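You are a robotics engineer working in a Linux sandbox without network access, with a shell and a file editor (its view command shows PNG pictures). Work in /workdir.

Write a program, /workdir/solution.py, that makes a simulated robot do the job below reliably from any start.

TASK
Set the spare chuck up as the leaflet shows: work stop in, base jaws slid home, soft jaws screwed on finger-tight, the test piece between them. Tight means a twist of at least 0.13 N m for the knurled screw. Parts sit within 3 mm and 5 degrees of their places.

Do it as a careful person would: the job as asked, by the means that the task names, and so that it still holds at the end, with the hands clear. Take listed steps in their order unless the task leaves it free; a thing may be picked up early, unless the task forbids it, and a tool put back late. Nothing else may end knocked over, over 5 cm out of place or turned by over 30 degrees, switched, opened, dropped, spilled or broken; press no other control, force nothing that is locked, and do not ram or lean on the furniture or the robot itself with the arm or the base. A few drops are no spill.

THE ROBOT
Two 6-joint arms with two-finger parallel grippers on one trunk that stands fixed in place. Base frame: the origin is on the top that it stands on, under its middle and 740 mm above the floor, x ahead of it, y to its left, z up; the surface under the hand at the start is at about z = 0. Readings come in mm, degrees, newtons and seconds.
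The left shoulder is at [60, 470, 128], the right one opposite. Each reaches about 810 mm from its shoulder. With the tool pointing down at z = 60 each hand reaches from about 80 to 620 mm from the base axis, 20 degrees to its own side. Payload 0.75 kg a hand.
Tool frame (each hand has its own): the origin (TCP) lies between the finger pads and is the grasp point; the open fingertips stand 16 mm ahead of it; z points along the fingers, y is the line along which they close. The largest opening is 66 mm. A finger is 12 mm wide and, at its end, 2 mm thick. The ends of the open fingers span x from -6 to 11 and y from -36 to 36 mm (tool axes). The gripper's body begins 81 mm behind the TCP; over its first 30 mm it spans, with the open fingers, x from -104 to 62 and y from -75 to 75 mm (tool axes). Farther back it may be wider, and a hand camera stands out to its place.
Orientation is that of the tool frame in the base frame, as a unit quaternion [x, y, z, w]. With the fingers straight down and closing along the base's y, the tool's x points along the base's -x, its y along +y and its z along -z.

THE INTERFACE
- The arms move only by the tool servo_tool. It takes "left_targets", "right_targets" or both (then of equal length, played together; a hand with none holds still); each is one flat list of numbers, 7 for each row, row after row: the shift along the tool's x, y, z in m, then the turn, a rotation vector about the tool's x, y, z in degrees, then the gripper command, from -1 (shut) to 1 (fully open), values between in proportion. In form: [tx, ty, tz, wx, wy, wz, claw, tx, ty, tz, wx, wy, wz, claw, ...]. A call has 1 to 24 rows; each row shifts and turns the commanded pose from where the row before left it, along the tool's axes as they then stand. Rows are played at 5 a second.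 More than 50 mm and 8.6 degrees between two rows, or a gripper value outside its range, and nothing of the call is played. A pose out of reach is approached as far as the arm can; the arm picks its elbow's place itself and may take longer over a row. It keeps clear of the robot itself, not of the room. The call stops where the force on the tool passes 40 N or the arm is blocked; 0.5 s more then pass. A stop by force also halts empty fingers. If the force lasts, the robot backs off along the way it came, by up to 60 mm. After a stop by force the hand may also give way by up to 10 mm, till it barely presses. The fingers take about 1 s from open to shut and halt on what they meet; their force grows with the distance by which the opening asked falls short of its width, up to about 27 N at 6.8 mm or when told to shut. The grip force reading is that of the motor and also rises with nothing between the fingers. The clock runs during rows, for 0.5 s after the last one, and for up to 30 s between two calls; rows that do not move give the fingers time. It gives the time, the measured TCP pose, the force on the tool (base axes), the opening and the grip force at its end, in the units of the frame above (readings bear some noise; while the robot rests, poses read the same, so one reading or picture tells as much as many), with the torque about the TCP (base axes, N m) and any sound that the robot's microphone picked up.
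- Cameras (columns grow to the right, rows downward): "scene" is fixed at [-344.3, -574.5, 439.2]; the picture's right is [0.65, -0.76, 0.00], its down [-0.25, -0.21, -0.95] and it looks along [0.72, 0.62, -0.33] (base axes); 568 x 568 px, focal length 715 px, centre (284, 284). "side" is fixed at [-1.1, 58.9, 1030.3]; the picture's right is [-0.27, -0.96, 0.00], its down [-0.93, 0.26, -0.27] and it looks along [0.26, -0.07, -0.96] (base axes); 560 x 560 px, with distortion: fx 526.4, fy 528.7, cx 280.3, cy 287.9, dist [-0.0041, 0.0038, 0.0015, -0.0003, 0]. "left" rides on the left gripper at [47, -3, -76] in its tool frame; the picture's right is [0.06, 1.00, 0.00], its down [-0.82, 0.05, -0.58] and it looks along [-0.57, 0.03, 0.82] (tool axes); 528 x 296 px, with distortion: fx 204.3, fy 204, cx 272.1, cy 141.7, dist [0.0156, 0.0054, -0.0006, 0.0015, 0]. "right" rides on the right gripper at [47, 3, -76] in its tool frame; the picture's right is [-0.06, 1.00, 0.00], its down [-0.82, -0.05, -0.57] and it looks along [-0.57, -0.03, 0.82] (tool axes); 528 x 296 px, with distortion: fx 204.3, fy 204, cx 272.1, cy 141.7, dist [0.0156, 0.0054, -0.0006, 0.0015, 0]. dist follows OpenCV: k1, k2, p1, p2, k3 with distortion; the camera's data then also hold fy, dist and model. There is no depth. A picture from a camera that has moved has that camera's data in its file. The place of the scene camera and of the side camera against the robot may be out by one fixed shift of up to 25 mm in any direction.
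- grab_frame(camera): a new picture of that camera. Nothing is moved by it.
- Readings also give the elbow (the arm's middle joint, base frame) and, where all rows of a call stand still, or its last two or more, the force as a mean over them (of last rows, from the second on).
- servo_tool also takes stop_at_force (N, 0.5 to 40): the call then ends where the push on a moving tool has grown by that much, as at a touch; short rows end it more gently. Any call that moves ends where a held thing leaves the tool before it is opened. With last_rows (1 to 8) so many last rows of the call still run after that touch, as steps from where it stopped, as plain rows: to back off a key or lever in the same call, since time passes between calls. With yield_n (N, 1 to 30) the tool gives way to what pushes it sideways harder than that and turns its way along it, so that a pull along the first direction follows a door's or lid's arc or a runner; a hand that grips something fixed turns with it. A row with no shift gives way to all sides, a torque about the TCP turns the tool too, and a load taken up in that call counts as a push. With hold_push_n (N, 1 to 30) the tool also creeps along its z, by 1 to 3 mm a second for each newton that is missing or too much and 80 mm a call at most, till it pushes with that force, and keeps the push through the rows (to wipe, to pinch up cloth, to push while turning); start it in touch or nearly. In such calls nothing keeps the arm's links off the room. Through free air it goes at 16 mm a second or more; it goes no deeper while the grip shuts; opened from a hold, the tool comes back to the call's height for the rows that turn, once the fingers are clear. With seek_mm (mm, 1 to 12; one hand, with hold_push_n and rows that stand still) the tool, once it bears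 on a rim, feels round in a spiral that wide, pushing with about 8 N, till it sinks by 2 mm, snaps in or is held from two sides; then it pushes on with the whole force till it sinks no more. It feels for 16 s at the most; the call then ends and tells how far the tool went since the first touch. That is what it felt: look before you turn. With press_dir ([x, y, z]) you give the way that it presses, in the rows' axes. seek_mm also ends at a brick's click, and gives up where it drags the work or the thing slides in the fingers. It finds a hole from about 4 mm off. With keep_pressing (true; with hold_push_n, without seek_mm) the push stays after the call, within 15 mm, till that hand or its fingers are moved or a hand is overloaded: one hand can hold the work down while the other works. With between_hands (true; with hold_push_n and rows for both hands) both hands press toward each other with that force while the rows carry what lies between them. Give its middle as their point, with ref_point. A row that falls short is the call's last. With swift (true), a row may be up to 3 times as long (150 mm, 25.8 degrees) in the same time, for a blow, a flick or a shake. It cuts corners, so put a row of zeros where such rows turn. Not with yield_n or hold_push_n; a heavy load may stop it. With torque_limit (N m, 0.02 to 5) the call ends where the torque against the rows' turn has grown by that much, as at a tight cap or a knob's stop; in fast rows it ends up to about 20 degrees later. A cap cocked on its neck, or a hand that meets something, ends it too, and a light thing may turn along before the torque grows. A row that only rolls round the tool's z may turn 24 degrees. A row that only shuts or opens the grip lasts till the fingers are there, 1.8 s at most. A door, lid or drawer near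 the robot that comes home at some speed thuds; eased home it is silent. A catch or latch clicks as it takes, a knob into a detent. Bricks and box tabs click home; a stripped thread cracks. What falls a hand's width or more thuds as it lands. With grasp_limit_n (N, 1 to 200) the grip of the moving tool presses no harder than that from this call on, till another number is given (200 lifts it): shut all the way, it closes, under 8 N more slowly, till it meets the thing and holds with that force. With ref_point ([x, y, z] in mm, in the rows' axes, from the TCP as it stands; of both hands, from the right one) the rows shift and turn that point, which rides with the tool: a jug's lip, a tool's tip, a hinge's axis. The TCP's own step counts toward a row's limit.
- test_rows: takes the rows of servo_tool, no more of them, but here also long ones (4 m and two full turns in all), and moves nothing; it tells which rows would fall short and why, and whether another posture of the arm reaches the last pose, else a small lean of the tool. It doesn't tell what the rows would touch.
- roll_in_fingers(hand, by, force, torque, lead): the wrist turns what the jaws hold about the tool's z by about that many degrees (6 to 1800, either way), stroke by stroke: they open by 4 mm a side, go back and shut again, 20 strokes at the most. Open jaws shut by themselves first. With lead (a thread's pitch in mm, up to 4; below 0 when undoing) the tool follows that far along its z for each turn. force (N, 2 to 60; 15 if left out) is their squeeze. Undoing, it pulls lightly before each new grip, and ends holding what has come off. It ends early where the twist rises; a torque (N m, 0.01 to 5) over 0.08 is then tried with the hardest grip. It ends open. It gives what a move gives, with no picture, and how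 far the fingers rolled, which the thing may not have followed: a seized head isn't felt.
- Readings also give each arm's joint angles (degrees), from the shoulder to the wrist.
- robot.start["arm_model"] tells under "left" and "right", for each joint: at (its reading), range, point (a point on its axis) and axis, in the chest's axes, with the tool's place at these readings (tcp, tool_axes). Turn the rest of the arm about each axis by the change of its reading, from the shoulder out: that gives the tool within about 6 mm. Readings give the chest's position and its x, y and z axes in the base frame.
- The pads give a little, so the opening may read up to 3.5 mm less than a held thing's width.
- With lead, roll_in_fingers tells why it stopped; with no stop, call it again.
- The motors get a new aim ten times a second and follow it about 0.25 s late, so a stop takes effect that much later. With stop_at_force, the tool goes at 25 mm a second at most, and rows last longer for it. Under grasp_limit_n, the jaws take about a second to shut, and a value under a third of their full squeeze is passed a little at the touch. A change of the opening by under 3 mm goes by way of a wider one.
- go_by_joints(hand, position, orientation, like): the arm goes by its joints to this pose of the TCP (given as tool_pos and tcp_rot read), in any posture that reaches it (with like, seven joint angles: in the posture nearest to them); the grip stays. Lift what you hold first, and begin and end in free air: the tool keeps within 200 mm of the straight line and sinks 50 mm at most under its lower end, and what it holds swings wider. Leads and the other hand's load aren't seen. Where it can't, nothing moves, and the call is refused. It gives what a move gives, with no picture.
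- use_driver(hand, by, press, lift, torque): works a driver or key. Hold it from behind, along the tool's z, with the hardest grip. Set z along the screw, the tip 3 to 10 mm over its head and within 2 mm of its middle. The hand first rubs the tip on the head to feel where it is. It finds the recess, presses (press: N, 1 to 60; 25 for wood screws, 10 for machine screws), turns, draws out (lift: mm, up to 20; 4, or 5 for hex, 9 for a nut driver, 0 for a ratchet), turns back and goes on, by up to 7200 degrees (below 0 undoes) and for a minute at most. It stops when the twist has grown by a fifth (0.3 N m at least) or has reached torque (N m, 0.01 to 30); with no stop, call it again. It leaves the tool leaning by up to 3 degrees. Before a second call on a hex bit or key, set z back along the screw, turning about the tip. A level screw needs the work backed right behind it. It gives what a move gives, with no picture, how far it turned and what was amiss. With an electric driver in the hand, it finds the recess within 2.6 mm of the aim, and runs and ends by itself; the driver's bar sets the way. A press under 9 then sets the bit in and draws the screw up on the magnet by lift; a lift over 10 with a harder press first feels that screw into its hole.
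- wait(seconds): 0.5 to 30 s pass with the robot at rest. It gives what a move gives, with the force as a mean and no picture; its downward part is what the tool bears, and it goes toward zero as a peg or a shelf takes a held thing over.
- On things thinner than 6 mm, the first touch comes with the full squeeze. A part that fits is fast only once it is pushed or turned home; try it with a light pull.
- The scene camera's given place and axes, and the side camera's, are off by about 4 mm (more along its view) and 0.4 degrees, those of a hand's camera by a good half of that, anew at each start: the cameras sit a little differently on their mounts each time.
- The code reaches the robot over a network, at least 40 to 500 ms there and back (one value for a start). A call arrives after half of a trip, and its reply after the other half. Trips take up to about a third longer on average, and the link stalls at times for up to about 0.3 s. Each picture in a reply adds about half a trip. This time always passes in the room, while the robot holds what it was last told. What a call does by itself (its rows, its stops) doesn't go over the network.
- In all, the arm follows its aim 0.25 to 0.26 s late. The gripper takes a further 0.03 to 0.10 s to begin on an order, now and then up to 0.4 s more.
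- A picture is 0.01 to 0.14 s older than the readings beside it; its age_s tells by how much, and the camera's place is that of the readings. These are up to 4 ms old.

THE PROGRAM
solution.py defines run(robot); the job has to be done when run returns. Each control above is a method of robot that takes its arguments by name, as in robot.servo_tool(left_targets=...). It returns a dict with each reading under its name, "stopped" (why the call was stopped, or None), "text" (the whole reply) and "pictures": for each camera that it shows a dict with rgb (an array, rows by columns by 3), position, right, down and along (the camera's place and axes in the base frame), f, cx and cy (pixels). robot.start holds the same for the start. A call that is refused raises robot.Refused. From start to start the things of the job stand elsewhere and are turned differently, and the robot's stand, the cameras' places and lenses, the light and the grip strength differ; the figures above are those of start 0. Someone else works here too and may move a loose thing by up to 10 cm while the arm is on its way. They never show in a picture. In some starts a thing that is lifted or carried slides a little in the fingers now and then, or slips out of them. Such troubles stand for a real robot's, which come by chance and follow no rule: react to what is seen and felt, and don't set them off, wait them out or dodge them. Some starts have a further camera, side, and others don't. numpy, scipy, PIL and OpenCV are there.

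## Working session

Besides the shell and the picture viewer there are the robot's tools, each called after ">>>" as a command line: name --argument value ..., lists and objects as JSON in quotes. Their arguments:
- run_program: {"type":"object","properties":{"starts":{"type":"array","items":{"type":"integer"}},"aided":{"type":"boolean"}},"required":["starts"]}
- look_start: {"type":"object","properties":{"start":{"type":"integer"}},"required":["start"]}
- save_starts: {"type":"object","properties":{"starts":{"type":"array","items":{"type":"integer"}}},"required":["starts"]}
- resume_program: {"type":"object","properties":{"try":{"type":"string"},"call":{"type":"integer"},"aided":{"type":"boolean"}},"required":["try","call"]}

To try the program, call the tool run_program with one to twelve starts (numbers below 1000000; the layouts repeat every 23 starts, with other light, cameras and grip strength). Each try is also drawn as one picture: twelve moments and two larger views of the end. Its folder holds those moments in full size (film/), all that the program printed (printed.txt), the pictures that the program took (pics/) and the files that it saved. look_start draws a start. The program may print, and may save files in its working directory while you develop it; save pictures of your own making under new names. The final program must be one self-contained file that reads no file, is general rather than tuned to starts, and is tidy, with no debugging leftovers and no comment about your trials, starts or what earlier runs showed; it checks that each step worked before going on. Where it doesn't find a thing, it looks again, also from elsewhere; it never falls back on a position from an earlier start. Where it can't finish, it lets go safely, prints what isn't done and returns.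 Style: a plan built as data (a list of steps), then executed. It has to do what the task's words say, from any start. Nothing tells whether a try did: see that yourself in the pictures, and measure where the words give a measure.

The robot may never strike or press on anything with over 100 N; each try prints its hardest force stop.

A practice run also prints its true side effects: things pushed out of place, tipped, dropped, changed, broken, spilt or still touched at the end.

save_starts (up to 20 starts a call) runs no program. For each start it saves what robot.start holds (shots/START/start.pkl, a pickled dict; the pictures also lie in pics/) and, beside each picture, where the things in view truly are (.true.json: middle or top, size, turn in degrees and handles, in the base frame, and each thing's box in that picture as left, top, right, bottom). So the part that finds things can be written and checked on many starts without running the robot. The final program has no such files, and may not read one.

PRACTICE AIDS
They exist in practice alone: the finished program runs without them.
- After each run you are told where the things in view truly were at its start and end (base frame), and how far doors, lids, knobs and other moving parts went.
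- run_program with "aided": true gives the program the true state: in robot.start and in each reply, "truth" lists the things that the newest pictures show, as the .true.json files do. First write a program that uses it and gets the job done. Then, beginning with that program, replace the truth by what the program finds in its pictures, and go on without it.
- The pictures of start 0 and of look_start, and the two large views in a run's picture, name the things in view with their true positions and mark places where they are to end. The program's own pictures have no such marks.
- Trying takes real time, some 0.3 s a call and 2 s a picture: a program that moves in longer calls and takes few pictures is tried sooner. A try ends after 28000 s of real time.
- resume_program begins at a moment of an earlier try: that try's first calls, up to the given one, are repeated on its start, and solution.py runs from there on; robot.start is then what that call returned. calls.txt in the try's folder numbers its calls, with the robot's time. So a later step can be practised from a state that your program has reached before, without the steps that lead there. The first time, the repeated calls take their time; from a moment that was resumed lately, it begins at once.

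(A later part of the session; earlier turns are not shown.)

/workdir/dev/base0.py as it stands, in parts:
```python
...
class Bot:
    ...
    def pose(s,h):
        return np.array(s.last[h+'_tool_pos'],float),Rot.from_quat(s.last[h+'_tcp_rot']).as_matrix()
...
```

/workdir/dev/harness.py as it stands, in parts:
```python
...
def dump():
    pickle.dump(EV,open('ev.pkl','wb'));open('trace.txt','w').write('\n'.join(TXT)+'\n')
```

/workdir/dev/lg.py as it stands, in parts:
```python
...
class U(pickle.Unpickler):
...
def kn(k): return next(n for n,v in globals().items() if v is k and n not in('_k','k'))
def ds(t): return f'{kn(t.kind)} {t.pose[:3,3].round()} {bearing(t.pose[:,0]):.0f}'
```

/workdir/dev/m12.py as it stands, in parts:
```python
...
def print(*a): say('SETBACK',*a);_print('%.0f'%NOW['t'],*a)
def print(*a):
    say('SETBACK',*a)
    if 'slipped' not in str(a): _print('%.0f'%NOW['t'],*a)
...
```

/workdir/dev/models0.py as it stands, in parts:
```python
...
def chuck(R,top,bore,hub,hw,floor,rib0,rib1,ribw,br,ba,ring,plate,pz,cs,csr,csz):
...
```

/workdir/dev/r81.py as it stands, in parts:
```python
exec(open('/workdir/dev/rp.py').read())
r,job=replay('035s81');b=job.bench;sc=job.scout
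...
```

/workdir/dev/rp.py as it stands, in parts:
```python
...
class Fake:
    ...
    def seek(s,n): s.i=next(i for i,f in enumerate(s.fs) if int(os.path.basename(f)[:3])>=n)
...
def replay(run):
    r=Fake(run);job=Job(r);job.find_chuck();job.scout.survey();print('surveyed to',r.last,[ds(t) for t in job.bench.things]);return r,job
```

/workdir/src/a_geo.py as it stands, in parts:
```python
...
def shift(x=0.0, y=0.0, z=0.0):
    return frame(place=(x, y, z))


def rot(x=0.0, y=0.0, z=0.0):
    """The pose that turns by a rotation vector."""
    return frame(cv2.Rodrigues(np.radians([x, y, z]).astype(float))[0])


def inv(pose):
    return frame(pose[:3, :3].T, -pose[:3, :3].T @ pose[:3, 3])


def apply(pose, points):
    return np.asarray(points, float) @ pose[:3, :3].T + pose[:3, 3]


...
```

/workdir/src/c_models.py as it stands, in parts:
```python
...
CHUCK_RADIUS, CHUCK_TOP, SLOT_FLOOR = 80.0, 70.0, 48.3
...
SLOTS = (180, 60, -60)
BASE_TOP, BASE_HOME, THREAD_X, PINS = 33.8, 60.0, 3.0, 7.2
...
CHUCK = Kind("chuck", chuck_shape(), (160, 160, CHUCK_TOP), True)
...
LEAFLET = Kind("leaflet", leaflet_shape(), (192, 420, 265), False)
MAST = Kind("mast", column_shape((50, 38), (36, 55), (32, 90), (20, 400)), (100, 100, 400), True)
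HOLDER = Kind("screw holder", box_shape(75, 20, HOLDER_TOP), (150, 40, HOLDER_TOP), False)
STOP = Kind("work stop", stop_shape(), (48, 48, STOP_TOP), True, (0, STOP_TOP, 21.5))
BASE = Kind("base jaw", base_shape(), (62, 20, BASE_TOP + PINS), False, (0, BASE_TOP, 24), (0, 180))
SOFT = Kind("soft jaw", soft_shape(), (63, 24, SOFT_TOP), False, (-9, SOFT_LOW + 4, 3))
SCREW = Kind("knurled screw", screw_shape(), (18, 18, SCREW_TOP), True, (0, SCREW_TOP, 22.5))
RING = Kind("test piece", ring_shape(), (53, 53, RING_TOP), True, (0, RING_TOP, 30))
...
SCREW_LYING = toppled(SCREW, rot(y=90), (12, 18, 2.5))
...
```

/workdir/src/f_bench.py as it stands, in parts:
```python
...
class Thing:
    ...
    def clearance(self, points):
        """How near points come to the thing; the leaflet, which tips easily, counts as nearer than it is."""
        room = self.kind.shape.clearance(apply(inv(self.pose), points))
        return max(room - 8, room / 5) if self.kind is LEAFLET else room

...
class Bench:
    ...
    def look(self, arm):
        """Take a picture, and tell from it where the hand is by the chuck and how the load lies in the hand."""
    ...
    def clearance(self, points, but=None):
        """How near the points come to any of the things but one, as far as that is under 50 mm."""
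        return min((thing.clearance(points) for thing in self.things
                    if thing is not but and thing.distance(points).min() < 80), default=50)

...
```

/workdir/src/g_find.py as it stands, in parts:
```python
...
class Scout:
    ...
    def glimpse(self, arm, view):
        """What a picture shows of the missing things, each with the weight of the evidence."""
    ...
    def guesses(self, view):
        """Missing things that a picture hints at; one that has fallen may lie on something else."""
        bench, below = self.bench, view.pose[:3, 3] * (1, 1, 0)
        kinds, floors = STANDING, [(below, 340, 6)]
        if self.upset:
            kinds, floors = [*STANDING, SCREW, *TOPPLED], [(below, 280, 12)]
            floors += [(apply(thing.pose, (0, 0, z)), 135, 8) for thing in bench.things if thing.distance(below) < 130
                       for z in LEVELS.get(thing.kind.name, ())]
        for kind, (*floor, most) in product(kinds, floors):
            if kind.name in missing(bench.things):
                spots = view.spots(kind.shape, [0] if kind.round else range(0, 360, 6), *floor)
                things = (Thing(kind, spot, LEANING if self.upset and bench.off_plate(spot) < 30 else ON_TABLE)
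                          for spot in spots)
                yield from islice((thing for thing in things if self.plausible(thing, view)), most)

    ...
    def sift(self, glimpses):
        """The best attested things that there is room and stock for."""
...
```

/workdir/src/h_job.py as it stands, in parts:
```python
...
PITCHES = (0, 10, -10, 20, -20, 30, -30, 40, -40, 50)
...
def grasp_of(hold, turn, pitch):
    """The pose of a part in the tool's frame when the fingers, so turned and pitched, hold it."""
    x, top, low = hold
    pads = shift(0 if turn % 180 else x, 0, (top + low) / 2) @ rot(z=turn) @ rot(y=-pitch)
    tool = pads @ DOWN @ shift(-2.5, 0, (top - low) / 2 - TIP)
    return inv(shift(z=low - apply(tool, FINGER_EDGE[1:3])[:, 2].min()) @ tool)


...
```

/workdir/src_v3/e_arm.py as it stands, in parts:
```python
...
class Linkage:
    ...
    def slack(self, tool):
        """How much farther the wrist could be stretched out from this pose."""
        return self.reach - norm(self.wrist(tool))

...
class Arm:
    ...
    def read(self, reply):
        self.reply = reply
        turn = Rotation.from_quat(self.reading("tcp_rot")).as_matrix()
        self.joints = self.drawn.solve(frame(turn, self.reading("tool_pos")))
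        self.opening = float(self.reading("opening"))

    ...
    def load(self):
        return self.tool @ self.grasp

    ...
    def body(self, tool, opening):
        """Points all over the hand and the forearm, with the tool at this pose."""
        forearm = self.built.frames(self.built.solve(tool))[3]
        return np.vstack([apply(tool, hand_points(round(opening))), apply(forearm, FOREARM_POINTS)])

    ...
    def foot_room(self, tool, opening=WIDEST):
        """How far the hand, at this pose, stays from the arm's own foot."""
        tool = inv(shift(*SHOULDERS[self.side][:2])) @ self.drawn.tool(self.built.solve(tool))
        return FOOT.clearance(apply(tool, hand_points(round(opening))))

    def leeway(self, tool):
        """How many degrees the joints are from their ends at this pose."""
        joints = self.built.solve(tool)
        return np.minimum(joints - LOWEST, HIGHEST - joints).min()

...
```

```bash
cd /workdir && python3 - <<'EOF'
import glob,cv2,numpy as np
ims=[]
for s in range(99,111):
    d=glob.glob(f'runs/03[89]_start{s}')[0]
    f=sorted(glob.glob(d+'/pics/*.png'))[-1]
    im=cv2.imread(f)[:230,64:464].copy();cv2.putText(im,str(s),(4,18),0,.6,(0,255,255),2);ims.append(im)
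cv2.imwrite('v/ends.png',np.vstack([np.hstack(ims[i:i+3]) for i in range(0,12,3)]))
E={99:((285,0),[(285,0)],[(224,0,179),(315,-52,-61),(316,52,60)],[(227,0,179),(314,50,59),(314,-50,-61)],[(284,0)]),
100:((335,100),[(335,100)],[(274,100,-179),(365,153,60),(365,48,-61)],[(364,150,59),(277,100,-179),(364,50,-61)],[(335,100)]),
101:((185,-50),[(185,-49)],[(124,-50,180),(215,2,59),(215,-102,-61)],[(214,0,59),(126,-50,180),(214,-100,-61)],[(184,-50)]),
102:((335,50),[(335,50)],[(273,50,180),(365,102,59),(365,-3,-61)],[(276,50,180),(364,100,58),(364,0,-62)],[(334,50)]),
103:((285,0),[(285,0)],[(224,0,180),(316,53,60),(316,-53,-60)],[(227,0,180),(314,50,60),(314,-50,-61)],[(285,0)]),
104:((235,50),[(235,50)],[(174,50,179),(265,102,59),(265,-2,-60)],[(176,50,179),(264,100,58),(264,-1,-61)],[(235,50)]),
105:((285,100),[(285,100)],[(224,100,180),(315,152,59),(315,47,-61)],[(226,100,180),(314,150,59),(314,49,-61)],[(284,100)]),
106:((235,50),[(235,50)],[(174,50,180),(265,102,59),(266,-3,-60)],[(177,50,180),(264,100,59),(264,-1,-60)],[(235,50)]),
107:((235,50),[(235,50)],[(174,50,180),(265,102,59),(266,-2,-60)],[(264,100,58),(177,50,180),(264,0,-60)],[(235,50)]),
108:((285,50),[(285,51)],[(224,50,180),(315,102,59),(315,-2,-61)],[(314,100,58),(226,50,180),(314,0,-61)],[(284,50)]),
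109:((335,100),[(334,100)],[(365,153,59),(273,100,180),(365,48,-61)],[(276,100,180),(364,151,59),(364,50,-61)],[(334,101)]),
110:((235,50),[(235,50)],[(175,50,180),(266,-2,-60),(266,103,59)],[(265,100,59),(264,0,-60),(177,50,179)],[(236,50)])}
r=lambda p,c:np.hypot(p[0]-c[0],p[1]-c[1]);a=lambda p:abs((p[2]-60+60)%120-60)
for k,n in ((1,'stop'),(2,'base'),(3,'soft'),(4,'ring')):
    v=[r(p,e[0]) for e in E.values() for p in e[k]];print(n,'radius %.1f..%.1f'%(min(v),max(v)),'turn off <=%d'%max(a(p) for e in E.values() for p in e[k]) if k in(2,3) else '')
EOF
grep -nE "open\(|pickle|truth|imwrite|print\(|sleep|start [0-9]|run [0-9]|TODO|debug" solution.py; sed -n 1,30p solution.py; grep -n "#" solution.py | grep -v -- "-----"
```

```text
stop radius 0.0..1.0 
base radius 60.0..62.0 turn off <=1
soft radius 57.8..59.0 turn off <=2
ring radius 0.0..1.4 
1810:            print(f"{step.what}: {setback}")
1823:            print("Not done: " + "; ".join(step.what for step in PLAN[number:-1] or [step]))
1825:    print("The chuck is set up.")
"""Sets the spare chuck up as its leaflet shows: work stop, base jaws, soft jaws, screws and test piece.

Things are found by fitting their edges to the cameras' pictures. The chuck is the yardstick: each sight of it
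corrects the model of the arm that saw it. The job itself is the list PLAN, at the end of the file.
"""
from collections import namedtuple
from contextlib import suppress
from functools import cache
from itertools import islice, product

import cv2
import numpy as np
from scipy.spatial import ConvexHull
from scipy.spatial.transform import Rotation


class Setback(Exception):
    """A step has gone wrong; another try may mend it."""


class DeadEnd(Setback):
    """Another try wouldn't help."""


# ---------------------------------------------------------------- geometry
# Lengths are in mm, angles in degrees, poses are 4 x 4 matrices.

def frame(turn=None, place=(0, 0, 0)):
    pose = np.eye(4)
    if turn is not None:
26:# Lengths are in mm, angles in degrees, poses are 4 x 4 matrices.
210:# Each has its origin in the middle of its foot. The -x end of a jaw faces the chuck's axis.
370:# size: length, width and height; hold: the x at which the fingers take it, and from which z down to which;
371:# twins: the turns at which it looks much alike; righted: what a toppled thing is when it has been turned back.
392:           # on a side
395:           # upside down; a kind without a hold is one that drops the rest of the way when it is let go
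558:# share: the part of the edge points that hit an edge; weakest: the same for the direction that does worst.
596:FOOT = column_shape((116, 90), (40, 150))  # the room about its own foot that an arm won't take its hand into
598:STIFFNESS = np.radians([170e3, 400e3, 640e3, 90e3, 150e3, 50e3])  # N mm for each degree
1071:# Each sweep gives the hand's x, the ys at which it looks, and whether it looks inward (1) or outward (-1).
1075:# The heights at which a part that has fallen may stay on a thing, or on what is fitted to it.
1233:            return False  # an empty slot would pass for one
```

View /workdir/v/ends.png

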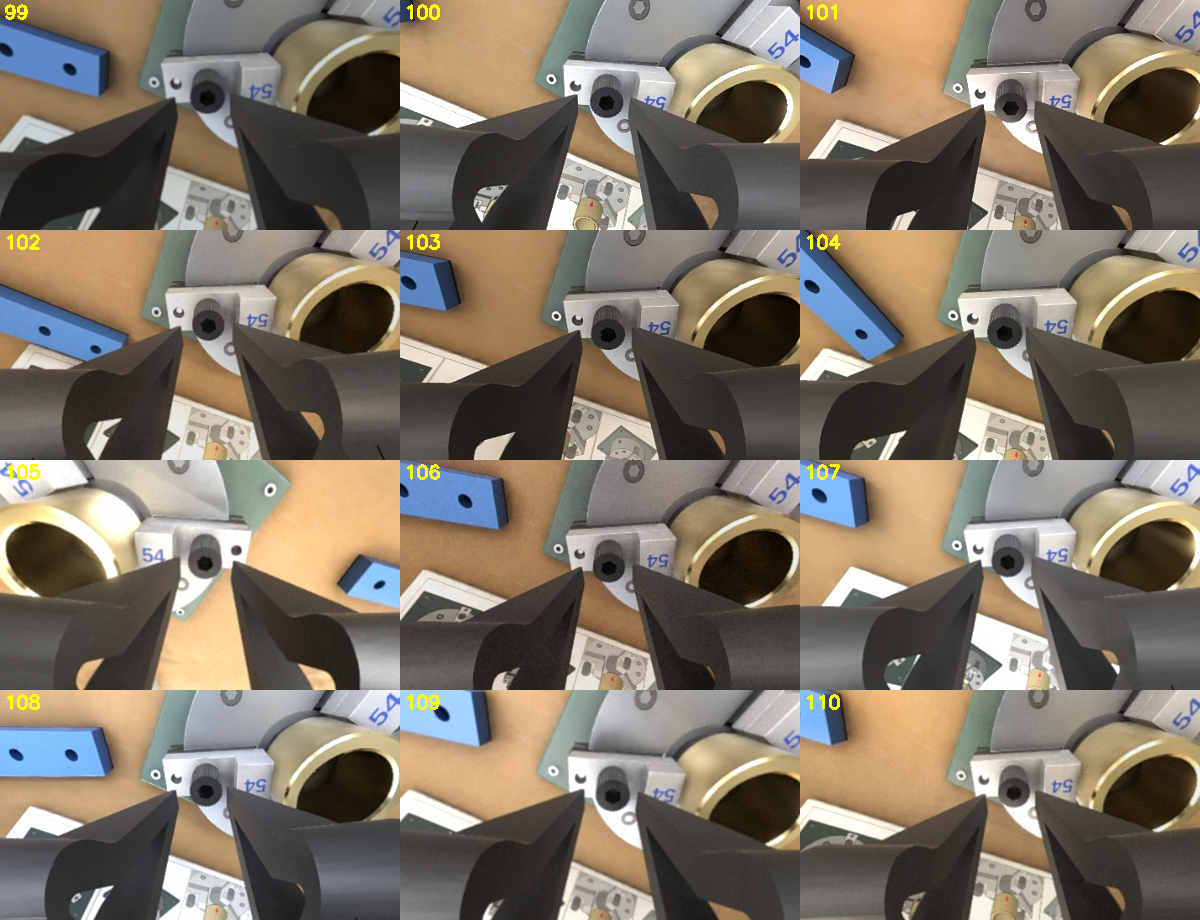

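>>> run_program --starts '[111,112,113,114,115,116,117,118,119,120,121]'

```text
start 111: the program ran to its end; ended at 964 s after 583 calls; force stops 0; side effects: none; picture: runs/040_start111/film.png
truly, at the start (base frame, mm): work stop middle [328.0, 322.0, 17.0], turned -88.0 degrees; base jaw middle [277.0, 250.0, 21.0], turned 173.0 degrees; soft jaw middle [164.0, -65.0, 15.0], turned 178.0 degrees; base jaw middle [189.0, 325.0, 21.0], turned 178.0 degrees; soft jaw middle [126.0, -135.0, 15.0], turned -30.0 degrees; base jaw middle [182.0, 383.0, 21.0], turned 176.0 degrees; soft jaw middle [241.0, -220.0, 15.0], turned -29.0 degrees; test piece middle [356.0, 419.0, 24.0], turned -90.0 degrees; knurled screw middle [330.0, -92.0, 25.0], turned -89.0 degrees; knurled screw middle [331.0, -142.0, 25.0], turned -89.0 degrees; knurled screw middle [332.0, -192.0, 25.0], turned -89.0 degrees; leaflet middle [511.0, 32.0, 133.0], turned -89.0 degrees; parts bin middle [485.0, -390.0, 63.0], turned -90.0 degrees; screw holder middle [331.0, -142.0, 12.0], turned -89.0 degrees
truly, at the end (base frame, mm): work stop middle [235.0, 100.0, 69.0], turned -88.0 degrees; base jaw middle [174.0, 100.0, 69.0], turned 180.0 degrees; soft jaw middle [177.0, 100.0, 97.0], turned 179.0 degrees; base jaw middle [266.0, 153.0, 69.0], turned 59.0 degrees; soft jaw middle [264.0, 150.0, 97.0], turned 59.0 degrees; base jaw middle [265.0, 48.0, 69.0], turned -60.0 degrees; soft jaw middle [264.0, 50.0, 97.0], turned -60.0 degrees; test piece middle [235.0, 101.0, 110.0], turned -121.0 degrees; knurled screw middle [171.0, 100.0, 97.0], turned 59.0 degrees; knurled screw middle [267.0, 155.0, 97.0], turned 13.0 degrees; knurled screw middle [266.0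, 45.0, 97.0], turned -151.0 degrees; parts bin middle [485.0, -390.0, 63.0], turned -90.0 degrees; screw holder middle [331.0, -142.0, 12.0], turned -88.0 degrees; g clamp middle [545.0, 540.0, 13.0], turned -80.0 degrees
The chuck is set up.

start 112: the program ran to its end; ended at 1573 s after 633 calls; force stops 0; side effects: none; picture: runs/040_start112/film.png
truly, at the start (base frame, mm): work stop middle [277.0, 158.0, 17.0], turned -88.0 degrees; base jaw middle [96.0, 179.0, 21.0], turned -167.0 degrees; soft jaw middle [177.0, -161.0, 15.0], turned 2.0 degrees; base jaw middle [177.0, 178.0, 21.0], turned 37.0 degrees; soft jaw middle [78.0, -227.0, 15.0], turned -17.0 degrees; base jaw middle [224.0, 332.0, 21.0], turned -178.0 degrees; soft jaw middle [58.0, -290.0, 15.0], turned -155.0 degrees; test piece middle [350.0, 320.0, 24.0], turned -67.0 degrees; knurled screw middle [287.0, -237.0, 25.0], turned -82.0 degrees; knurled screw middle [294.0, -287.0, 25.0], turned -82.0 degrees; knurled screw middle [301.0, -336.0, 25.0], turned -82.0 degrees; g clamp middle [495.0, 440.0, 13.0], turned -80.0 degrees; screw holder middle [294.0, -287.0, 12.0], turned -82.0 degrees; parts bin middle [435.0, -490.0, 63.0], turned -90.0 degrees; leaflet middle [433.0, 44.0, 133.0], turned -93.0 degrees
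truly, at the end (base frame, mm): work stop middle [184.0, 0.0, 69.0], turned -83.0 degrees; base jaw middle [215.0, 52.0, 69.0], turned 60.0 degrees; soft jaw middle [127.0, 0.0, 97.0], turned 180.0 degrees; base jaw middle [125.0, 0.0, 69.0], turned 180.0 degrees; soft jaw middle [214.0, 50.0, 97.0], turned 60.0 degrees; base jaw middle [215.0, -52.0, 69.0], turned -60.0 degrees; soft jaw middle [213.0, -50.0, 97.0], turned -60.0 degrees; test piece middle [350.0, 320.0, 24.0], turned -67.0 degrees; knurled screw middle [319.0, -97.0, 9.0], turned -6.0 degrees; knurled screw middle [122.0, 0.0, 102.0], turned 146.0 degrees; knurled screw middle [217.0, 55.0, 102.0], turned 53.0 degrees; screw holder middle [293.0, -287.0, 12.0], turned -82.0 degrees; parts bin middle [435.0, -490.0, 63.0], turned -90.0 degrees; g clamp middle [495.0, 440.0, 13.0], turned -80.0 degrees; leaflet middle [433.0, 44.0, 133.0], turned -93.0 degrees
slide a base jaw home (slot 1): the base jaw has slipped from the fingers
slide a base jaw home (slot 1): the base jaw doesn't sit in its place
slide a base jaw home (slot 3): the base jaw has slipped from the fingers
slide a base jaw home (slot 3): the base jaw isn't where it was
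set a screw in (slot 1): the knurled screw has slipped from the fingers
set a screw in (slot 1): no hand can bring the knurled screw to its place
set a screw in (slot 3): no hand can bring the knurled screw to its place
set a screw in (slot 3): no hand can bring the knurled screw to its place
set a screw in (slot 3): no knurled screw can be found
Not done: set a screw in (slot 3); run the screw down (slot 1); tighten the screw (slot 1); leave room for the test piece (slot 1); run the screw down (slot 2); tighten the screw (slot 2); leave room for the test piece (slot 2); run the screw down (slot 3); tighten the screw (slot 3); leave room for the test piece (slot 3); put the test piece between the jaws; bring the jaw up to the test piece (slot 1); bring the jaw up to the test piece (slot 2); bring the jaw up to the test piece (slot 3)

start 113: the program ran to its end; ended at 1135 s after 585 calls; force stops 0; side effects: none; picture: runs/040_start113/film.png
truly, at the start (base frame, mm): work stop middle [298.0, 275.0, 17.0], turned -87.0 degrees; base jaw middle [345.0, 195.0, 21.0], turned 177.0 degrees; soft jaw middle [144.0, -98.0, 15.0], turned 5.0 degrees; base jaw middle [144.0, 241.0, 21.0], turned 102.0 degrees; soft jaw middle [125.0, -178.0, 15.0], turned 5.0 degrees; base jaw middle [159.0, 348.0, 21.0], turned -172.0 degrees; soft jaw middle [264.0, -218.0, 15.0], turned 52.0 degrees; test piece middle [400.0, 355.0, 24.0], turned 115.0 degrees; knurled screw middle [347.0, -175.0, 25.0], turned -91.0 degrees; knurled screw middle [346.0, -225.0, 25.0], turned -91.0 degrees; knurled screw middle [346.0, -275.0, 25.0], turned -91.0 degrees; leaflet middle [506.0, 40.0, 133.0], turned -92.0 degrees; screw holder middle [346.0, -225.0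, 12.0], turned -91.0 degrees; parts bin middle [485.0, -440.0, 63.0], turned -90.0 degrees
truly, at the end (base frame, mm): work stop middle [235.0, 50.0, 69.0], turned -84.0 degrees; base jaw middle [174.0, 50.0, 69.0], turned 179.0 degrees; soft jaw middle [176.0, 50.0, 97.0], turned 179.0 degrees; base jaw middle [265.0, 102.0, 69.0], turned 59.0 degrees; soft jaw middle [264.0, 100.0, 97.0], turned 59.0 degrees; base jaw middle [265.0, -3.0, 69.0], turned -61.0 degrees; soft jaw middle [264.0, 0.0, 97.0], turned -61.0 degrees; test piece middle [235.0, 50.0, 110.0], turned 82.0 degrees; knurled screw middle [171.0, 50.0, 97.0], turned -76.0 degrees; knurled screw middle [267.0, 105.0, 97.0], turned 89.0 degrees; knurled screw middle [267.0, -5.0, 97.0], turned 29.0 degrees; screw holder middle [345.0, -226.0, 12.0], turned -90.0 degrees; parts bin middle [485.0, -440.0, 63.0], turned -90.0 degrees; g clamp middle [545.0, 490.0, 13.0], turned -80.0 degrees
The chuck is set up.

start 114: the program ran to its end; ended at 1379 s after 686 calls; force stops 0; side effects: none; picture: runs/040_start114/film.png
truly, at the start (base frame, mm): work stop middle [434.0, 222.0, 17.0], turned -33.0 degrees; base jaw middle [210.0, 142.0, 21.0], turned -116.0 degrees; soft jaw middle [177.0, 4.0, 15.0], turned 111.0 degrees; base jaw middle [335.0, 290.0, 21.0], turned -179.0 degrees; soft jaw middle [202.0, -119.0, 15.0], turned 107.0 degrees; base jaw middle [209.0, 354.0, 21.0], turned 164.0 degrees; soft jaw middle [291.0, -144.0, 15.0], turned -18.0 degrees; test piece middle [478.0, 361.0, 24.0], turned -118.0 degrees; knurled screw middle [414.0, -162.0, 25.0], turned -80.0 degrees; knurled screw middle [423.0, -211.0, 25.0], turned -80.0 degrees; knurled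 screw middle [432.0, -261.0, 25.0], turned -80.0 degrees; screw holder middle [423.0, -211.0, 12.0], turned -80.0 degrees; leaflet middle [608.0, 55.0, 133.0], turned -93.0 degrees; parts bin middle [585.0, -440.0, 63.0], turned -90.0 degrees
truly, at the end (base frame, mm): work stop middle [335.0, 50.0, 69.0], turned -33.0 degrees; base jaw middle [274.0, 50.0, 69.0], turned 180.0 degrees; soft jaw middle [277.0, 50.0, 97.0], turned 180.0 degrees; base jaw middle [366.0, 103.0, 69.0], turned 60.0 degrees; soft jaw middle [364.0, 0.0, 97.0], turned -61.0 degrees; base jaw middle [365.0, -3.0, 69.0], turned -61.0 degrees; soft jaw middle [364.0, 101.0, 97.0], turned 60.0 degrees; test piece middle [335.0, 50.0, 110.0], turned -150.0 degrees; knurled screw middle [271.0, 50.0, 97.0], turned -156.0 degrees; knurled screw middle [367.0, 105.0, 97.0], turned -149.0 degrees; knurled screw middle [367.0, -5.0, 97.0], turned -135.0 degrees; screw holder middle [423.0, -211.0, 12.0], turned -80.0 degrees; parts bin middle [585.0, -440.0, 63.0], turned -90.0 degrees; g clamp middle [645.0, 490.0, 13.0], turned -80.0 degrees
slide a base jaw home (slot 1): the base jaw has slipped from the fingers
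slide a base jaw home (slot 2): the base jaw has slipped from the fingers
The chuck is set up.

start 115: the program ran to its end; ended at 1040 s after 567 calls; force stops 0; side effects: none; picture: runs/040_start115/film.png
truly, at the start (base frame, mm): work stop middle [418.0, 185.0, 17.0], turned -116.0 degrees; base jaw middle [218.0, 205.0, 21.0], turned -159.0 degrees; soft jaw middle [186.0, -137.0, 15.0], turned -27.0 degrees; base jaw middle [217.0, 273.0, 21.0], turned 140.0 degrees; soft jaw middle [282.0, -127.0, 15.0], turned -6.0 degrees; base jaw middle [330.0, 320.0, 21.0], turned 170.0 degrees; soft jaw middle [252.0, -280.0, 15.0], turned -1.0 degrees; test piece middle [361.0, 384.0, 24.0], turned -95.0 degrees; knurled screw middle [377.0, -195.0, 25.0], turned -93.0 degrees; knurled screw middle [374.0, -245.0, 25.0], turned -93.0 degrees; knurled screw middle [372.0, -294.0, 25.0], turned -93.0 degrees; screw holder middle [374.0, -245.0, 12.0], turned -93.0 degrees; g clamp middle [595.0, 490.0, 13.0], turned -80.0 degrees; parts bin middle [535.0, -440.0, 63.0], turned -90.0 degrees
truly, at the end (base frame, mm): work stop middle [285.0, 50.0, 69.0], turned -113.0 degrees; base jaw middle [224.0, 50.0, 69.0], turned 179.0 degrees; soft jaw middle [314.0, 100.0, 97.0], turned 59.0 degrees; base jaw middle [315.0, 102.0, 69.0], turned 59.0 degrees; soft jaw middle [227.0, 50.0, 97.0], turned 179.0 degrees; base jaw middle [315.0, -3.0, 69.0], turned -61.0 degrees; soft jaw middle [314.0, -1.0, 97.0], turned -61.0 degrees; test piece middle [285.0, 50.0, 110.0], turned -128.0 degrees; knurled screw middle [221.0, 50.0, 97.0], turned 106.0 degrees; knurled screw middle [317.0, 105.0, 97.0], turned 165.0 degrees; knurled screw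 middle [317.0, -5.0, 97.0], turned 48.0 degrees; screw holder middle [374.0, -246.0, 12.0], turned -93.0 degrees; parts bin middle [535.0, -440.0, 63.0], turned -90.0 degrees; g clamp middle [595.0, 490.0, 13.0], turned -80.0 degrees
The chuck is set up.

start 116: the program ran to its end; ended at 1186 s after 672 calls; force stops 0; side effects: none; picture: runs/040_start116/film.png
truly, at the start (base frame, mm): work stop middle [271.0, 212.0, 17.0], turned -116.0 degrees; base jaw middle [171.0, 241.0, 21.0], turned 176.0 degrees; soft jaw middle [120.0, -106.0, 15.0], turned -88.0 degrees; base jaw middle [67.0, 229.0, 21.0], turned 150.0 degrees; soft jaw middle [177.0, -178.0, 15.0], turned -5.0 degrees; base jaw middle [139.0, 313.0, 21.0], turned 2.0 degrees; soft jaw middle [197.0, -302.0, 15.0], turned -87.0 degrees; test piece middle [319.0, 350.0, 24.0], turned -88.0 degrees; knurled screw middle [252.0, -104.0, 25.0], turned -87.0 degrees; knurled screw middle [254.0, -154.0, 25.0], turned -87.0 degrees; knurled screw middle [257.0, -204.0, 25.0], turned -87.0 degrees; g clamp middle [495.0, 490.0, 13.0], turned -80.0 degrees; parts bin middle [435.0, -440.0, 63.0], turned -90.0 degrees; screw holder middle [254.0, -154.0, 12.0], turned -87.0 degrees; leaflet middle [446.0, 35.0, 133.0], turned -85.0 degrees
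truly, at the end (base frame, mm): work stop middle [185.0, 51.0, 69.0], turned -116.0 degrees; base jaw middle [124.0, 50.0, 69.0], turned 180.0 degrees; soft jaw middle [126.0, 50.0, 97.0], turned 180.0 degrees; base jaw middle [215.0, 102.0, 69.0], turned 59.0 degrees; soft jaw middle [214.0, 100.0, 97.0], turned 58.0 degrees; base jaw middle [216.0, -3.0, 69.0], turned -60.0 degrees; soft jaw middle [214.0, -1.0, 97.0], turned -60.0 degrees; test piece middle [184.0, 50.0, 110.0], turned -113.0 degrees; knurled screw middle [121.0, 50.0, 97.0], turned -77.0 degrees; knurled screw middle [217.0, 105.0, 97.0], turned 163.0 degrees; knurled screw middle [217.0, -5.0, 97.0], turned 27.0 degrees; parts bin middle [435.0, -440.0, 63.0], turned -90.0 degrees; screw holder middle [254.0, -155.0, 12.0], turned -87.0 degrees; g clamp middle [495.0, 490.0, 13.0], turned -80.0 degrees; leaflet middle [446.0, 35.0, 133.0], turned -85.0 degrees
slide a base jaw home (slot 3): the base jaw has slipped from the fingers
put a soft jaw on (slot 1): the soft jaw isn't where it was
The chuck is set up.

start 117: the program ran to its end; ended at 1141 s after 638 calls; force stops 0; side effects: none; picture: runs/040_start117/film.png
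truly, at the start (base frame, mm): work stop middle [425.0, 243.0, 17.0], turned -91.0 degrees; base jaw middle [227.0, 250.0, 21.0], turned 30.0 degrees; soft jaw middle [212.0, -62.0, 15.0], turned -1.0 degrees; base jaw middle [313.0, 259.0, 21.0], turned 178.0 degrees; soft jaw middle [307.0, -137.0, 15.0], turned -4.0 degrees; base jaw middle [297.0, 310.0, 21.0], turned 178.0 degrees; soft jaw middle [295.0, -204.0, 15.0], turned 8.0 degrees; test piece middle [363.0, 436.0, 24.0], turned -81.0 degrees; knurled screw middle [434.0, -87.0, 25.0], turned -92.0 degrees; knurled screw middle [432.0, -137.0, 25.0], turned -92.0 degrees; knurled screw middle [430.0, -187.0, 25.0], turned -92.0 degrees; screw holder middle [432.0, -137.0, 12.0], turned -92.0 degrees; leaflet middle [569.0, 108.0, 133.0], turned -90.0 degrees; parts bin middle [535.0, -390.0, 63.0], turned -90.0 degrees
truly, at the end (base frame, mm): work stop middle [285.0, 100.0, 69.0], turned -83.0 degrees; base jaw middle [224.0, 100.0, 69.0], turned 180.0 degrees; soft jaw middle [226.0, 100.0, 97.0], turned 179.0 degrees; base jaw middle [315.0, 152.0, 69.0], turned 60.0 degrees; soft jaw middle [314.0, 150.0, 97.0], turned 60.0 degrees; base jaw middle [315.0, 48.0, 69.0], turned -60.0 degrees; soft jaw middle [314.0, 50.0, 97.0], turned -60.0 degrees; test piece middle [285.0, 100.0, 110.0], turned -127.0 degrees; knurled screw middle [221.0, 100.0, 97.0], turned 147.0 degrees; knurled screw middle [317.0, 155.0, 97.0], turned 179.0 degrees; knurled screw middle [317.0, 46.0, 97.0], turned 178.0 degrees; parts bin middle [535.0, -390.0, 63.0], turned -90.0 degrees; screw holder middle [432.0, -137.0, 12.0], turned -92.0 degrees; g clamp middle [595.0, 540.0, 13.0], turned -80.0 degrees; leaflet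 middle [569.0, 108.0, 133.0], turned -90.0 degrees
The chuck is set up.

start 118: the program ran to its end; ended at 1056 s after 598 calls; force stops 0; side effects: none; picture: runs/040_start118/film.png
truly, at the start (base frame, mm): work stop middle [363.0, 277.0, 17.0], turned 25.0 degrees; base jaw middle [334.0, 206.0, 21.0], turned -14.0 degrees; soft jaw middle [266.0, -105.0, 15.0], turned -13.0 degrees; base jaw middle [161.0, 196.0, 21.0], turned 179.0 degrees; soft jaw middle [162.0, -99.0, 15.0], turned 25.0 degrees; base jaw middle [262.0, 311.0, 21.0], turned 167.0 degrees; soft jaw middle [218.0, -284.0, 15.0], turned 114.0 degrees; test piece middle [269.0, 407.0, 24.0], turned -79.0 degrees; knurled screw middle [410.0, -172.0, 25.0], turned -109.0 degrees; knurled screw middle [394.0, -219.0, 25.0], turned -109.0 degrees; knurled screw middle [377.0, -266.0, 25.0], turned -109.0 degrees; leaflet middle [566.0, -5.0, 133.0], turned -89.0 degrees; screw holder middle [394.0, -219.0, 12.0], turned -109.0 degrees; parts bin middle [535.0, -440.0, 63.0], turned -90.0 degrees
truly, at the end (base frame, mm): work stop middle [284.0, 50.0, 69.0], turned -5.0 degrees; base jaw middle [223.0, 50.0, 69.0], turned 180.0 degrees; soft jaw middle [226.0, 51.0, 97.0], turned 180.0 degrees; base jaw middle [315.0, 103.0, 69.0], turned 59.0 degrees; soft jaw middle [314.0, 100.0, 97.0], turned 59.0 degrees; base jaw middle [315.0, -2.0, 69.0], turned -60.0 degrees; soft jaw middle [314.0, 0.0, 97.0], turned -60.0 degrees; test piece middle [284.0, 51.0, 110.0], turned -121.0 degrees; knurled screw middle [220.0, 50.0, 97.0], turned 90.0 degrees; knurled screw middle [317.0, 105.0, 97.0], turned 134.0 degrees; knurled screw middle [317.0, -4.0, 97.0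], turned 29.0 degrees; screw holder middle [393.0, -220.0, 12.0], turned -109.0 degrees; parts bin middle [535.0, -440.0, 63.0], turned -90.0 degrees; g clamp middle [595.0, 490.0, 13.0], turned -80.0 degrees
set a screw in (slot 2): the knurled screw has slipped from the fingers
The chuck is set up.

start 119: the program ran to its end; ended at 1370 s after 693 calls; force stops 0; side effects: none; picture: runs/040_start119/film.png
truly, at the start (base frame, mm): work stop middle [451.0, 184.0, 17.0], turned -104.0 degrees; base jaw middle [361.0, 175.0, 21.0], turned 176.0 degrees; soft jaw middle [250.0, -170.0, 15.0], turned 7.0 degrees; base jaw middle [222.0, 257.0, 21.0], turned -53.0 degrees; soft jaw middle [222.0, -254.0, 15.0], turned 11.0 degrees; base jaw middle [342.0, 312.0, 21.0], turned -82.0 degrees; soft jaw middle [308.0, -290.0, 15.0], turned 27.0 degrees; test piece middle [412.0, 269.0, 24.0], turned -64.0 degrees; knurled screw middle [458.0, -152.0, 25.0], turned -117.0 degrees; knurled screw middle [436.0, -196.0, 25.0], turned -117.0 degrees; knurled screw middle [413.0, -241.0, 25.0], turned -117.0 degrees; screw holder middle [436.0, -196.0, 12.0], turned -117.0 degrees; parts bin middle [585.0, -490.0, 63.0], turned -90.0 degrees; leaflet middle [610.0, -5.0, 133.0], turned -93.0 degrees
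truly, at the end (base frame, mm): work stop middle [335.0, 1.0, 69.0], turned -119.0 degrees; base jaw middle [275.0, 0.0, 69.0], turned 179.0 degrees; soft jaw middle [277.0, 0.0, 97.0], turned 179.0 degrees; base jaw middle [366.0, 53.0, 69.0], turned 59.0 degrees; soft jaw middle [365.0, 51.0, 97.0], turned 59.0 degrees; base jaw middle [366.0, -53.0, 69.0], turned -60.0 degrees; soft jaw middle [364.0, -51.0, 97.0], turned -60.0 degrees; test piece middle [336.0, 0.0, 110.0], turned -94.0 degrees; knurled screw middle [272.0, 0.0, 97.0], turned -138.0 degrees; knurled screw middle [367.0, 55.0, 97.0], turned 161.0 degrees; knurled screw middle [367.0, -56.0, 97.0], turned 15.0 degrees; screw holder middle [436.0, -197.0, 12.0], turned -117.0 degrees; parts bin middle [585.0, -490.0, 63.0], turned -90.0 degrees; g clamp middle [645.0, 440.0, 13.0], turned -80.0 degrees
leave room for the test piece (slot 3): the fingers didn't shut on the part
The chuck is set up.

start 120: the program ran to its end; ended at 1039 s after 608 calls; force stops 0; side effects: none; picture: runs/040_start120/film.png
truly, at the start (base frame, mm): work stop middle [364.0, 206.0, 17.0], turned 93.0 degrees; base jaw middle [189.0, 169.0, 21.0], turned 25.0 degrees; soft jaw middle [149.0, -159.0, 15.0], turned -3.0 degrees; base jaw middle [290.0, 200.0, 21.0], turned -161.0 degrees; soft jaw middle [165.0, -219.0, 15.0], turned -11.0 degrees; base jaw middle [296.0, 322.0, 21.0], turned 52.0 degrees; soft jaw middle [313.0, -321.0, 15.0], turned -147.0 degrees; test piece middle [386.0, 317.0, 24.0], turned -80.0 degrees; knurled screw middle [329.0, -150.0, 25.0], turned -67.0 degrees; knurled screw middle [349.0, -196.0, 25.0], turned -67.0 degrees; knurled screw middle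 [369.0, -242.0, 25.0], turned -67.0 degrees; g clamp middle [545.0, 440.0, 13.0], turned -80.0 degrees; screw holder middle [349.0, -196.0, 12.0], turned -67.0 degrees; parts bin middle [485.0, -490.0, 63.0], turned -90.0 degrees
truly, at the end (base frame, mm): work stop middle [235.0, 0.0, 69.0], turned 94.0 degrees; base jaw middle [174.0, 0.0, 69.0], turned 180.0 degrees; soft jaw middle [176.0, 0.0, 97.0], turned 180.0 degrees; base jaw middle [265.0, 52.0, 69.0], turned 59.0 degrees; soft jaw middle [264.0, 50.0, 97.0], turned 59.0 degrees; base jaw middle [265.0, -53.0, 69.0], turned -61.0 degrees; soft jaw middle [264.0, -50.0, 97.0], turned -60.0 degrees; test piece middle [234.0, 0.0, 110.0], turned -114.0 degrees; knurled screw middle [171.0, 0.0, 97.0], turned 148.0 degrees; knurled screw middle [267.0, 55.0, 97.0], turned -167.0 degrees; knurled screw middle [267.0, -55.0, 97.0], turned 60.0 degrees; parts bin middle [485.0, -490.0, 63.0], turned -90.0 degrees; screw holder middle [347.0, -197.0, 12.0], turned -66.0 degrees; g clamp middle [545.0, 440.0, 13.0], turned -80.0 degrees
put a soft jaw on (slot 1): the soft jaw isn't where it was
The chuck is set up.

start 121: the program ran to its end; ended at 1095 s after 558 calls; force stops 0; side effects: none; picture: runs/040_start121/film.png
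truly, at the start (base frame, mm): work stop middle [266.0, 248.0, 17.0], turned -86.0 degrees; base jaw middle [157.0, 277.0, 21.0], turned -162.0 degrees; soft jaw middle [95.0, -45.0, 15.0], turned 142.0 degrees; base jaw middle [65.0, 261.0, 21.0], turned -151.0 degrees; soft jaw middle [195.0, -65.0, 15.0], turned -53.0 degrees; base jaw middle [207.0, 384.0, 21.0], turned 176.0 degrees; soft jaw middle [158.0, -199.0, 15.0], turned -13.0 degrees; test piece middle [292.0, 367.0, 24.0], turned -114.0 degrees; knurled screw middle [300.0, -110.0, 25.0], turned -83.0 degrees; knurled screw middle [306.0, -160.0, 25.0], turned -83.0 degrees; knurled screw middle [312.0, -210.0, 25.0], turned -83.0 degrees; leaflet middle [464.0, 90.0, 133.0], turned -90.0 degrees; screw holder middle [306.0, -160.0, 12.0], turned -83.0 degrees; parts bin middle [435.0, -390.0, 63.0], turned -90.0 degrees
truly, at the end (base frame, mm): work stop middle [185.0, 100.0, 69.0], turned -86.0 degrees; base jaw middle [123.0, 100.0, 69.0], turned 179.0 degrees; soft jaw middle [214.0, 150.0, 97.0], turned 59.0 degrees; base jaw middle [215.0, 153.0, 69.0], turned 59.0 degrees; soft jaw middle [126.0, 100.0, 97.0], turned 180.0 degrees; base jaw middle [215.0, 48.0, 69.0], turned -60.0 degrees; soft jaw middle [214.0, 50.0, 97.0], turned -60.0 degrees; test piece middle [184.0, 101.0, 110.0], turned -141.0 degrees; knurled screw middle [120.0, 100.0, 97.0], turned 127.0 degrees; knurled screw middle [217.0, 155.0, 97.0], turned -166.0 degrees; knurled screw middle [217.0, 46.0, 97.0], turned 59.0 degrees; parts bin middle [435.0, -390.0, 63.0], turned -90.0 degrees; screw holder middle [306.0, -160.0, 12.0], turned -83.0 degrees; g clamp middle [495.0, 540.0, 13.0], turned -80.0 degrees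; leaflet middle [464.0, 90.0, 133.0], turned -90.0 degrees
The chuck is set up.
```

```bash
cd /workdir; cp -r src src_v4; cat dev/lg.py | head -30; cat dev/r10.py; cat dev/mo.py; ls runs/040_start112/pics | grep png | tr '\n' ' ' | sed 's/_left.png/L/g;s/_right.png/R/g'
```

```text
# helpers for offline work on logged runs
import sys,glob,pickle,types,cv2,time
exec(''.join(open(f).read() for f in sorted(glob.glob('/workdir/src/*.py'))))
cv2.setNumThreads(1);np.set_printoptions(precision=1,suppress=True,linewidth=200)
for _i,_k in enumerate(TOPPLED): globals()['TOPPLED%d'%_i]=_k
class U(pickle.Unpickler):
    def persistent_load(s,k): return None if k=='robot' else globals().get(k)
class Log:
    def __init__(s,run,state=2):
        s.dir=run if '/' in run else '/workdir/runs/'+run.replace('s','_start');s.name=s.dir.split('/')[-1].replace('_start','s')
        s.job,_=U(open(glob.glob(f'{s.dir}/state_{state}_*')[0],'rb')).load();s.b=s.job.bench;s.job.fitter.__dict__.setdefault("failed",[]);s.job.scout.__dict__.setdefault("losses",[])
        s.EV=pickle.load(open(f'{s.dir}/ev.pkl','rb'));s.P={e[1]:e for e in s.EV if e[0]=='pic'};s.V={e[1]:e for e in s.EV if e[0]=='view'}
        c=[t['centre'] for e in s.P.values() for t in e[4] or [] if t['name']=='parts bin']
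        s.off=s.b.chuck.pose@shift(250-c[0][0],-490-c[0][1]) if c else np.eye(4)   # truth frame -> my frame
    def view(s,i):
        p=dict(s.P[i][3]);p['rgb']=cv2.imdecode(p['rgb'],1);v=View(p);v.mask_fingers(inv(s.V[i][4]),s.V[i][5])
        a=s.b.arms[s.V[i][2]=='right'];a.joints=s.V[i][6];v.pose=a.built.frames(a.joints)[-1];v.raw=p['rgb'];return a,v
    def truth(s,name,i=None):
        return [t for k,e in s.P.items() if i in(None,k) for t in e[4] or [] if name in t['name']]
def kn(k): return next(n for n,v in globals().items() if v is k and n not in('_k','k'))
def ds(t): return f'{kn(t.kind)} {t.pose[:3,3].round()} {bearing(t.pose[:,0]):.0f}'
# dry run of fetch for the cached cases
exec(open('/workdir/dev/lg.py').read())
class Done(Exception): pass
def pick(s,thing,kind,ways):
    p=s.plan_grasp(thing,kind,ways,thing);print('   pick',ds(thing),'as',kn(kind),p.arm.side,'cost %.0f open +%.0f'%(p.cost,p.opening-p.width),inv(p.grasp)[:3,3],'to',p.end[:3,3])
    if p.end[2,3]>40: raise Done
    thing.kind=kind;s.th=thing;return p.arm,p.end
Fitter.pick=pick
def pd(s,arm,pose): s.th.pose=pose
Fitter.put_down=pd
for k in 'abd':
    job,step,found=U(open(f'v/case_{k}.bin','rb')).load();job.scout.lost=None;job.scout.losses=[];t0=time.time()
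    try: PLAN[step].action(job,*PLAN[step].arguments)
    except (Done,Setback) as e: print(k,repr(e),'%.0fs'%(time.time()-t0))
# mo.py RUN scale cols name[:x0,y0,x1,y1]... -> v/a.png
import sys,cv2,glob,numpy as np
d='/workdir/runs/'+sys.argv[1].replace('s','_start');sc=float(sys.argv[2]);cols=int(sys.argv[3]);ims=[]
for a in sys.argv[4:]:
    n,_,c=a.partition(':');im=cv2.imread(glob.glob(f'{d}/pics/{int(n):03d}_*.png')[0])
    if c: x0,y0,x1,y1=map(int,c.split(','));im=im[y0:y1,x0:x1]
    im=(255*(im/255.)**0.7).astype(np.uint8);im=cv2.resize(im,None,fx=sc,fy=sc,interpolation=cv2.INTER_CUBIC);cv2.putText(im,n,(3,14),0,.5,(0,255,255),1);ims.append(im)
h=max(i.shape[0] for i in ims);w=max(i.shape[1] for i in ims);ims=[cv2.copyMakeBorder(i,0,h-i.shape[0],0,w-i.shape[1],0) for i in ims]
while len(ims)%cols: ims.append(ims[0]*0)
cv2.imwrite('/workdir/v/a.png',np.vstack([np.hstack(ims[i:i+cols]) for i in range(0,len(ims),cols)]))
000L 000R 000_scene.png 000_side.png 006R 008R 012R 018L 020L 025L 028L 031L 034L 037L 040L 043L 047R 050R 053R 056R 062L 068L 080L 082L 098L 101L 108L 117L 126L 134L 144L 148L 157L 166L 168L 173L 182L 185L 198L 202L 209L 221L 223L 232L 236L 242L 251L 254L 259L 268L 270L 279L 281L 290L 293L 295L 302L 306R 313R 321R 325R 330R 338R 340R 347R 355R 358R 373R 375R 378R 381R 383R 385R 387R 396R 398R 401R 403R 405R 408R 410R 412R 414L 416L 418L 420L 422L 424L 428R 430R 432R 434R 436R 438R 441L 446R 452R 464R 467R 474R 486R 495R 497R 500R 502R 504R 506R 509R 511R 514L 516L 518L 520L 522L 524L 527R 536R 538R 540R 542R 544R 546R 548R 550R 554L 556L 558L 560L 562L 564L 567R 569R 571R 573R 575R 578R 581L 583L 585L 587L 589L 591L 594R 596R 598R 600R 603L 605L 607L 609L 611L 614L 616L 618L 620L 622L 624L 629R 631R 633R 635R 637R 640L 642L 644L 646L 648L 650L 654R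 656R 658R 660R 662R 664R 667L 669L 671L 673L 675L 678R 681R 683R 685R 
```

```bash
cd /workdir && python3 dev/mo.py 040s112 1 2 495 497; cat > dev/r11.py <<'EOF'
exec(open('/workdir/dev/rp.py').read())
r,job=replay('040s112');b=job.bench
class P(pickle.Pickler):
    def persistent_id(s,o):
        if o is r: return 'robot'
        if isinstance(o,Kind): return kn(o)
        for n in ('ON_TABLE','LEANING'):
            if o is globals()[n]: return n
b.things=[t for t in b.things if t.kind in (MAST,CHUCK,LEAFLET,HOLDER,RING)]
def add(k,p): t=Thing(k,p);t.fitted=True;b.things.append(t);return t
add(STOP,b.chuck.pose@shift(z=52))
for sl in SLOTS:
    h=b.chuck.pose@rot(z=sl)@shift(60.5,0,SLOT_FLOOR);add(BASE,h);job.tops[sl]=add(SOFT,h@shift(-2.3,0,BASE_TOP))
job.scout.chuck_views=[]
for a in b.arms: a.reply=None
P(open('v/case_112.bin','wb')).dump(job)
EOF
python3 dev/r11.py
```

```text
surveyed to 56 ['MAST [-2.  6.  0.] 0', 'CHUCK [182.  -0.   0.] 0', 'LEAFLET [432.  41.  -0.] -3', 'STOP [274. 158.   0.] -5', 'BASE [174. 178.   0.] 38', 'RING [347. 320.   0.] 0', 'SOFT [ 174. -161.    0.] 2', 'SOFT [  76. -228.    0.] -16', 'SCREW [ 293. -287.    5.] 98', 'HOLDER [ 293. -287.    0.] 98', 'BASE [221. 333.   0.] -178', 'SCREW [ 285. -237.    5.] 98', 'SCREW [ 300. -337.    5.] 98', 'SOFT [  55. -291.    0.] -155', 'BASE [ 94. 180.   0.] -167']
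```

View /workdir/v/a.png

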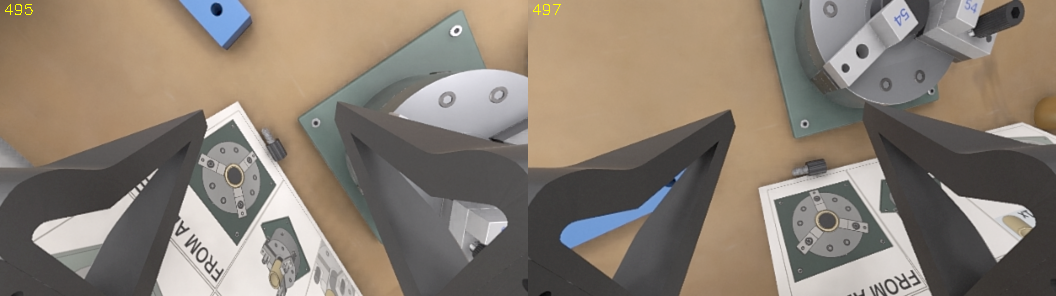

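```bash
cd /workdir && cat > dev/r12.py <<'EOF'
exec(open('/workdir/dev/rp.py').read())
r=Fake('040s112');job=U(open('v/case_112.bin','rb')).load();b=job.bench;b.robot=r
for a in b.arms: a.robot=r;a.opening=66
sc=job.scout;t=Thing(SCREW,shift(300,-100));sc.upset=True;r.seek(495);arm=b.arms[1]
g=sc.glimpse(arm,b.look(arm))+sc.glimpse(arm,b.look(arm));f=sc.sift(g);print([ds(x) for x in f])
th=next(x for x in f if x.kind is SCREW_LYING);pickle.dump(th.pose,open('v/p112.pkl','wb'));b.things.append(th)
for turn,pitch in product((90,270),sorted(PITCHES)):
    gr=grasp_of(th.kind.hold,turn,pitch);tool=th.pose@inv(gr);pts=arm.body(tool,49)
    print(turn,pitch,'slack %.0f lee %.0f foot %.0f zmin %.1f'%(arm.built.slack(tool),arm.leeway(tool),arm.foot_room(tool,49),pts[:,2].min()),
      sorted((round(o.kind.shape.clearance(apply(inv(o.pose),pts)),1),o.kind.name) for o in b.things if o is not th)[:2])
EOF
python3 dev/r12.py | sed 's/np.float64//g'
```

```text
['SCREW [214.  54.  83.] -0']Traceback (most recent call last):
  File "/workdir/dev/r12.py", line 6, in <module>
    th=next(x for x in f if x.kind is SCREW_LYING);pickle.dump(th.pose,open('v/p112.pkl','wb'));b.things.append(th)
StopIteration
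```

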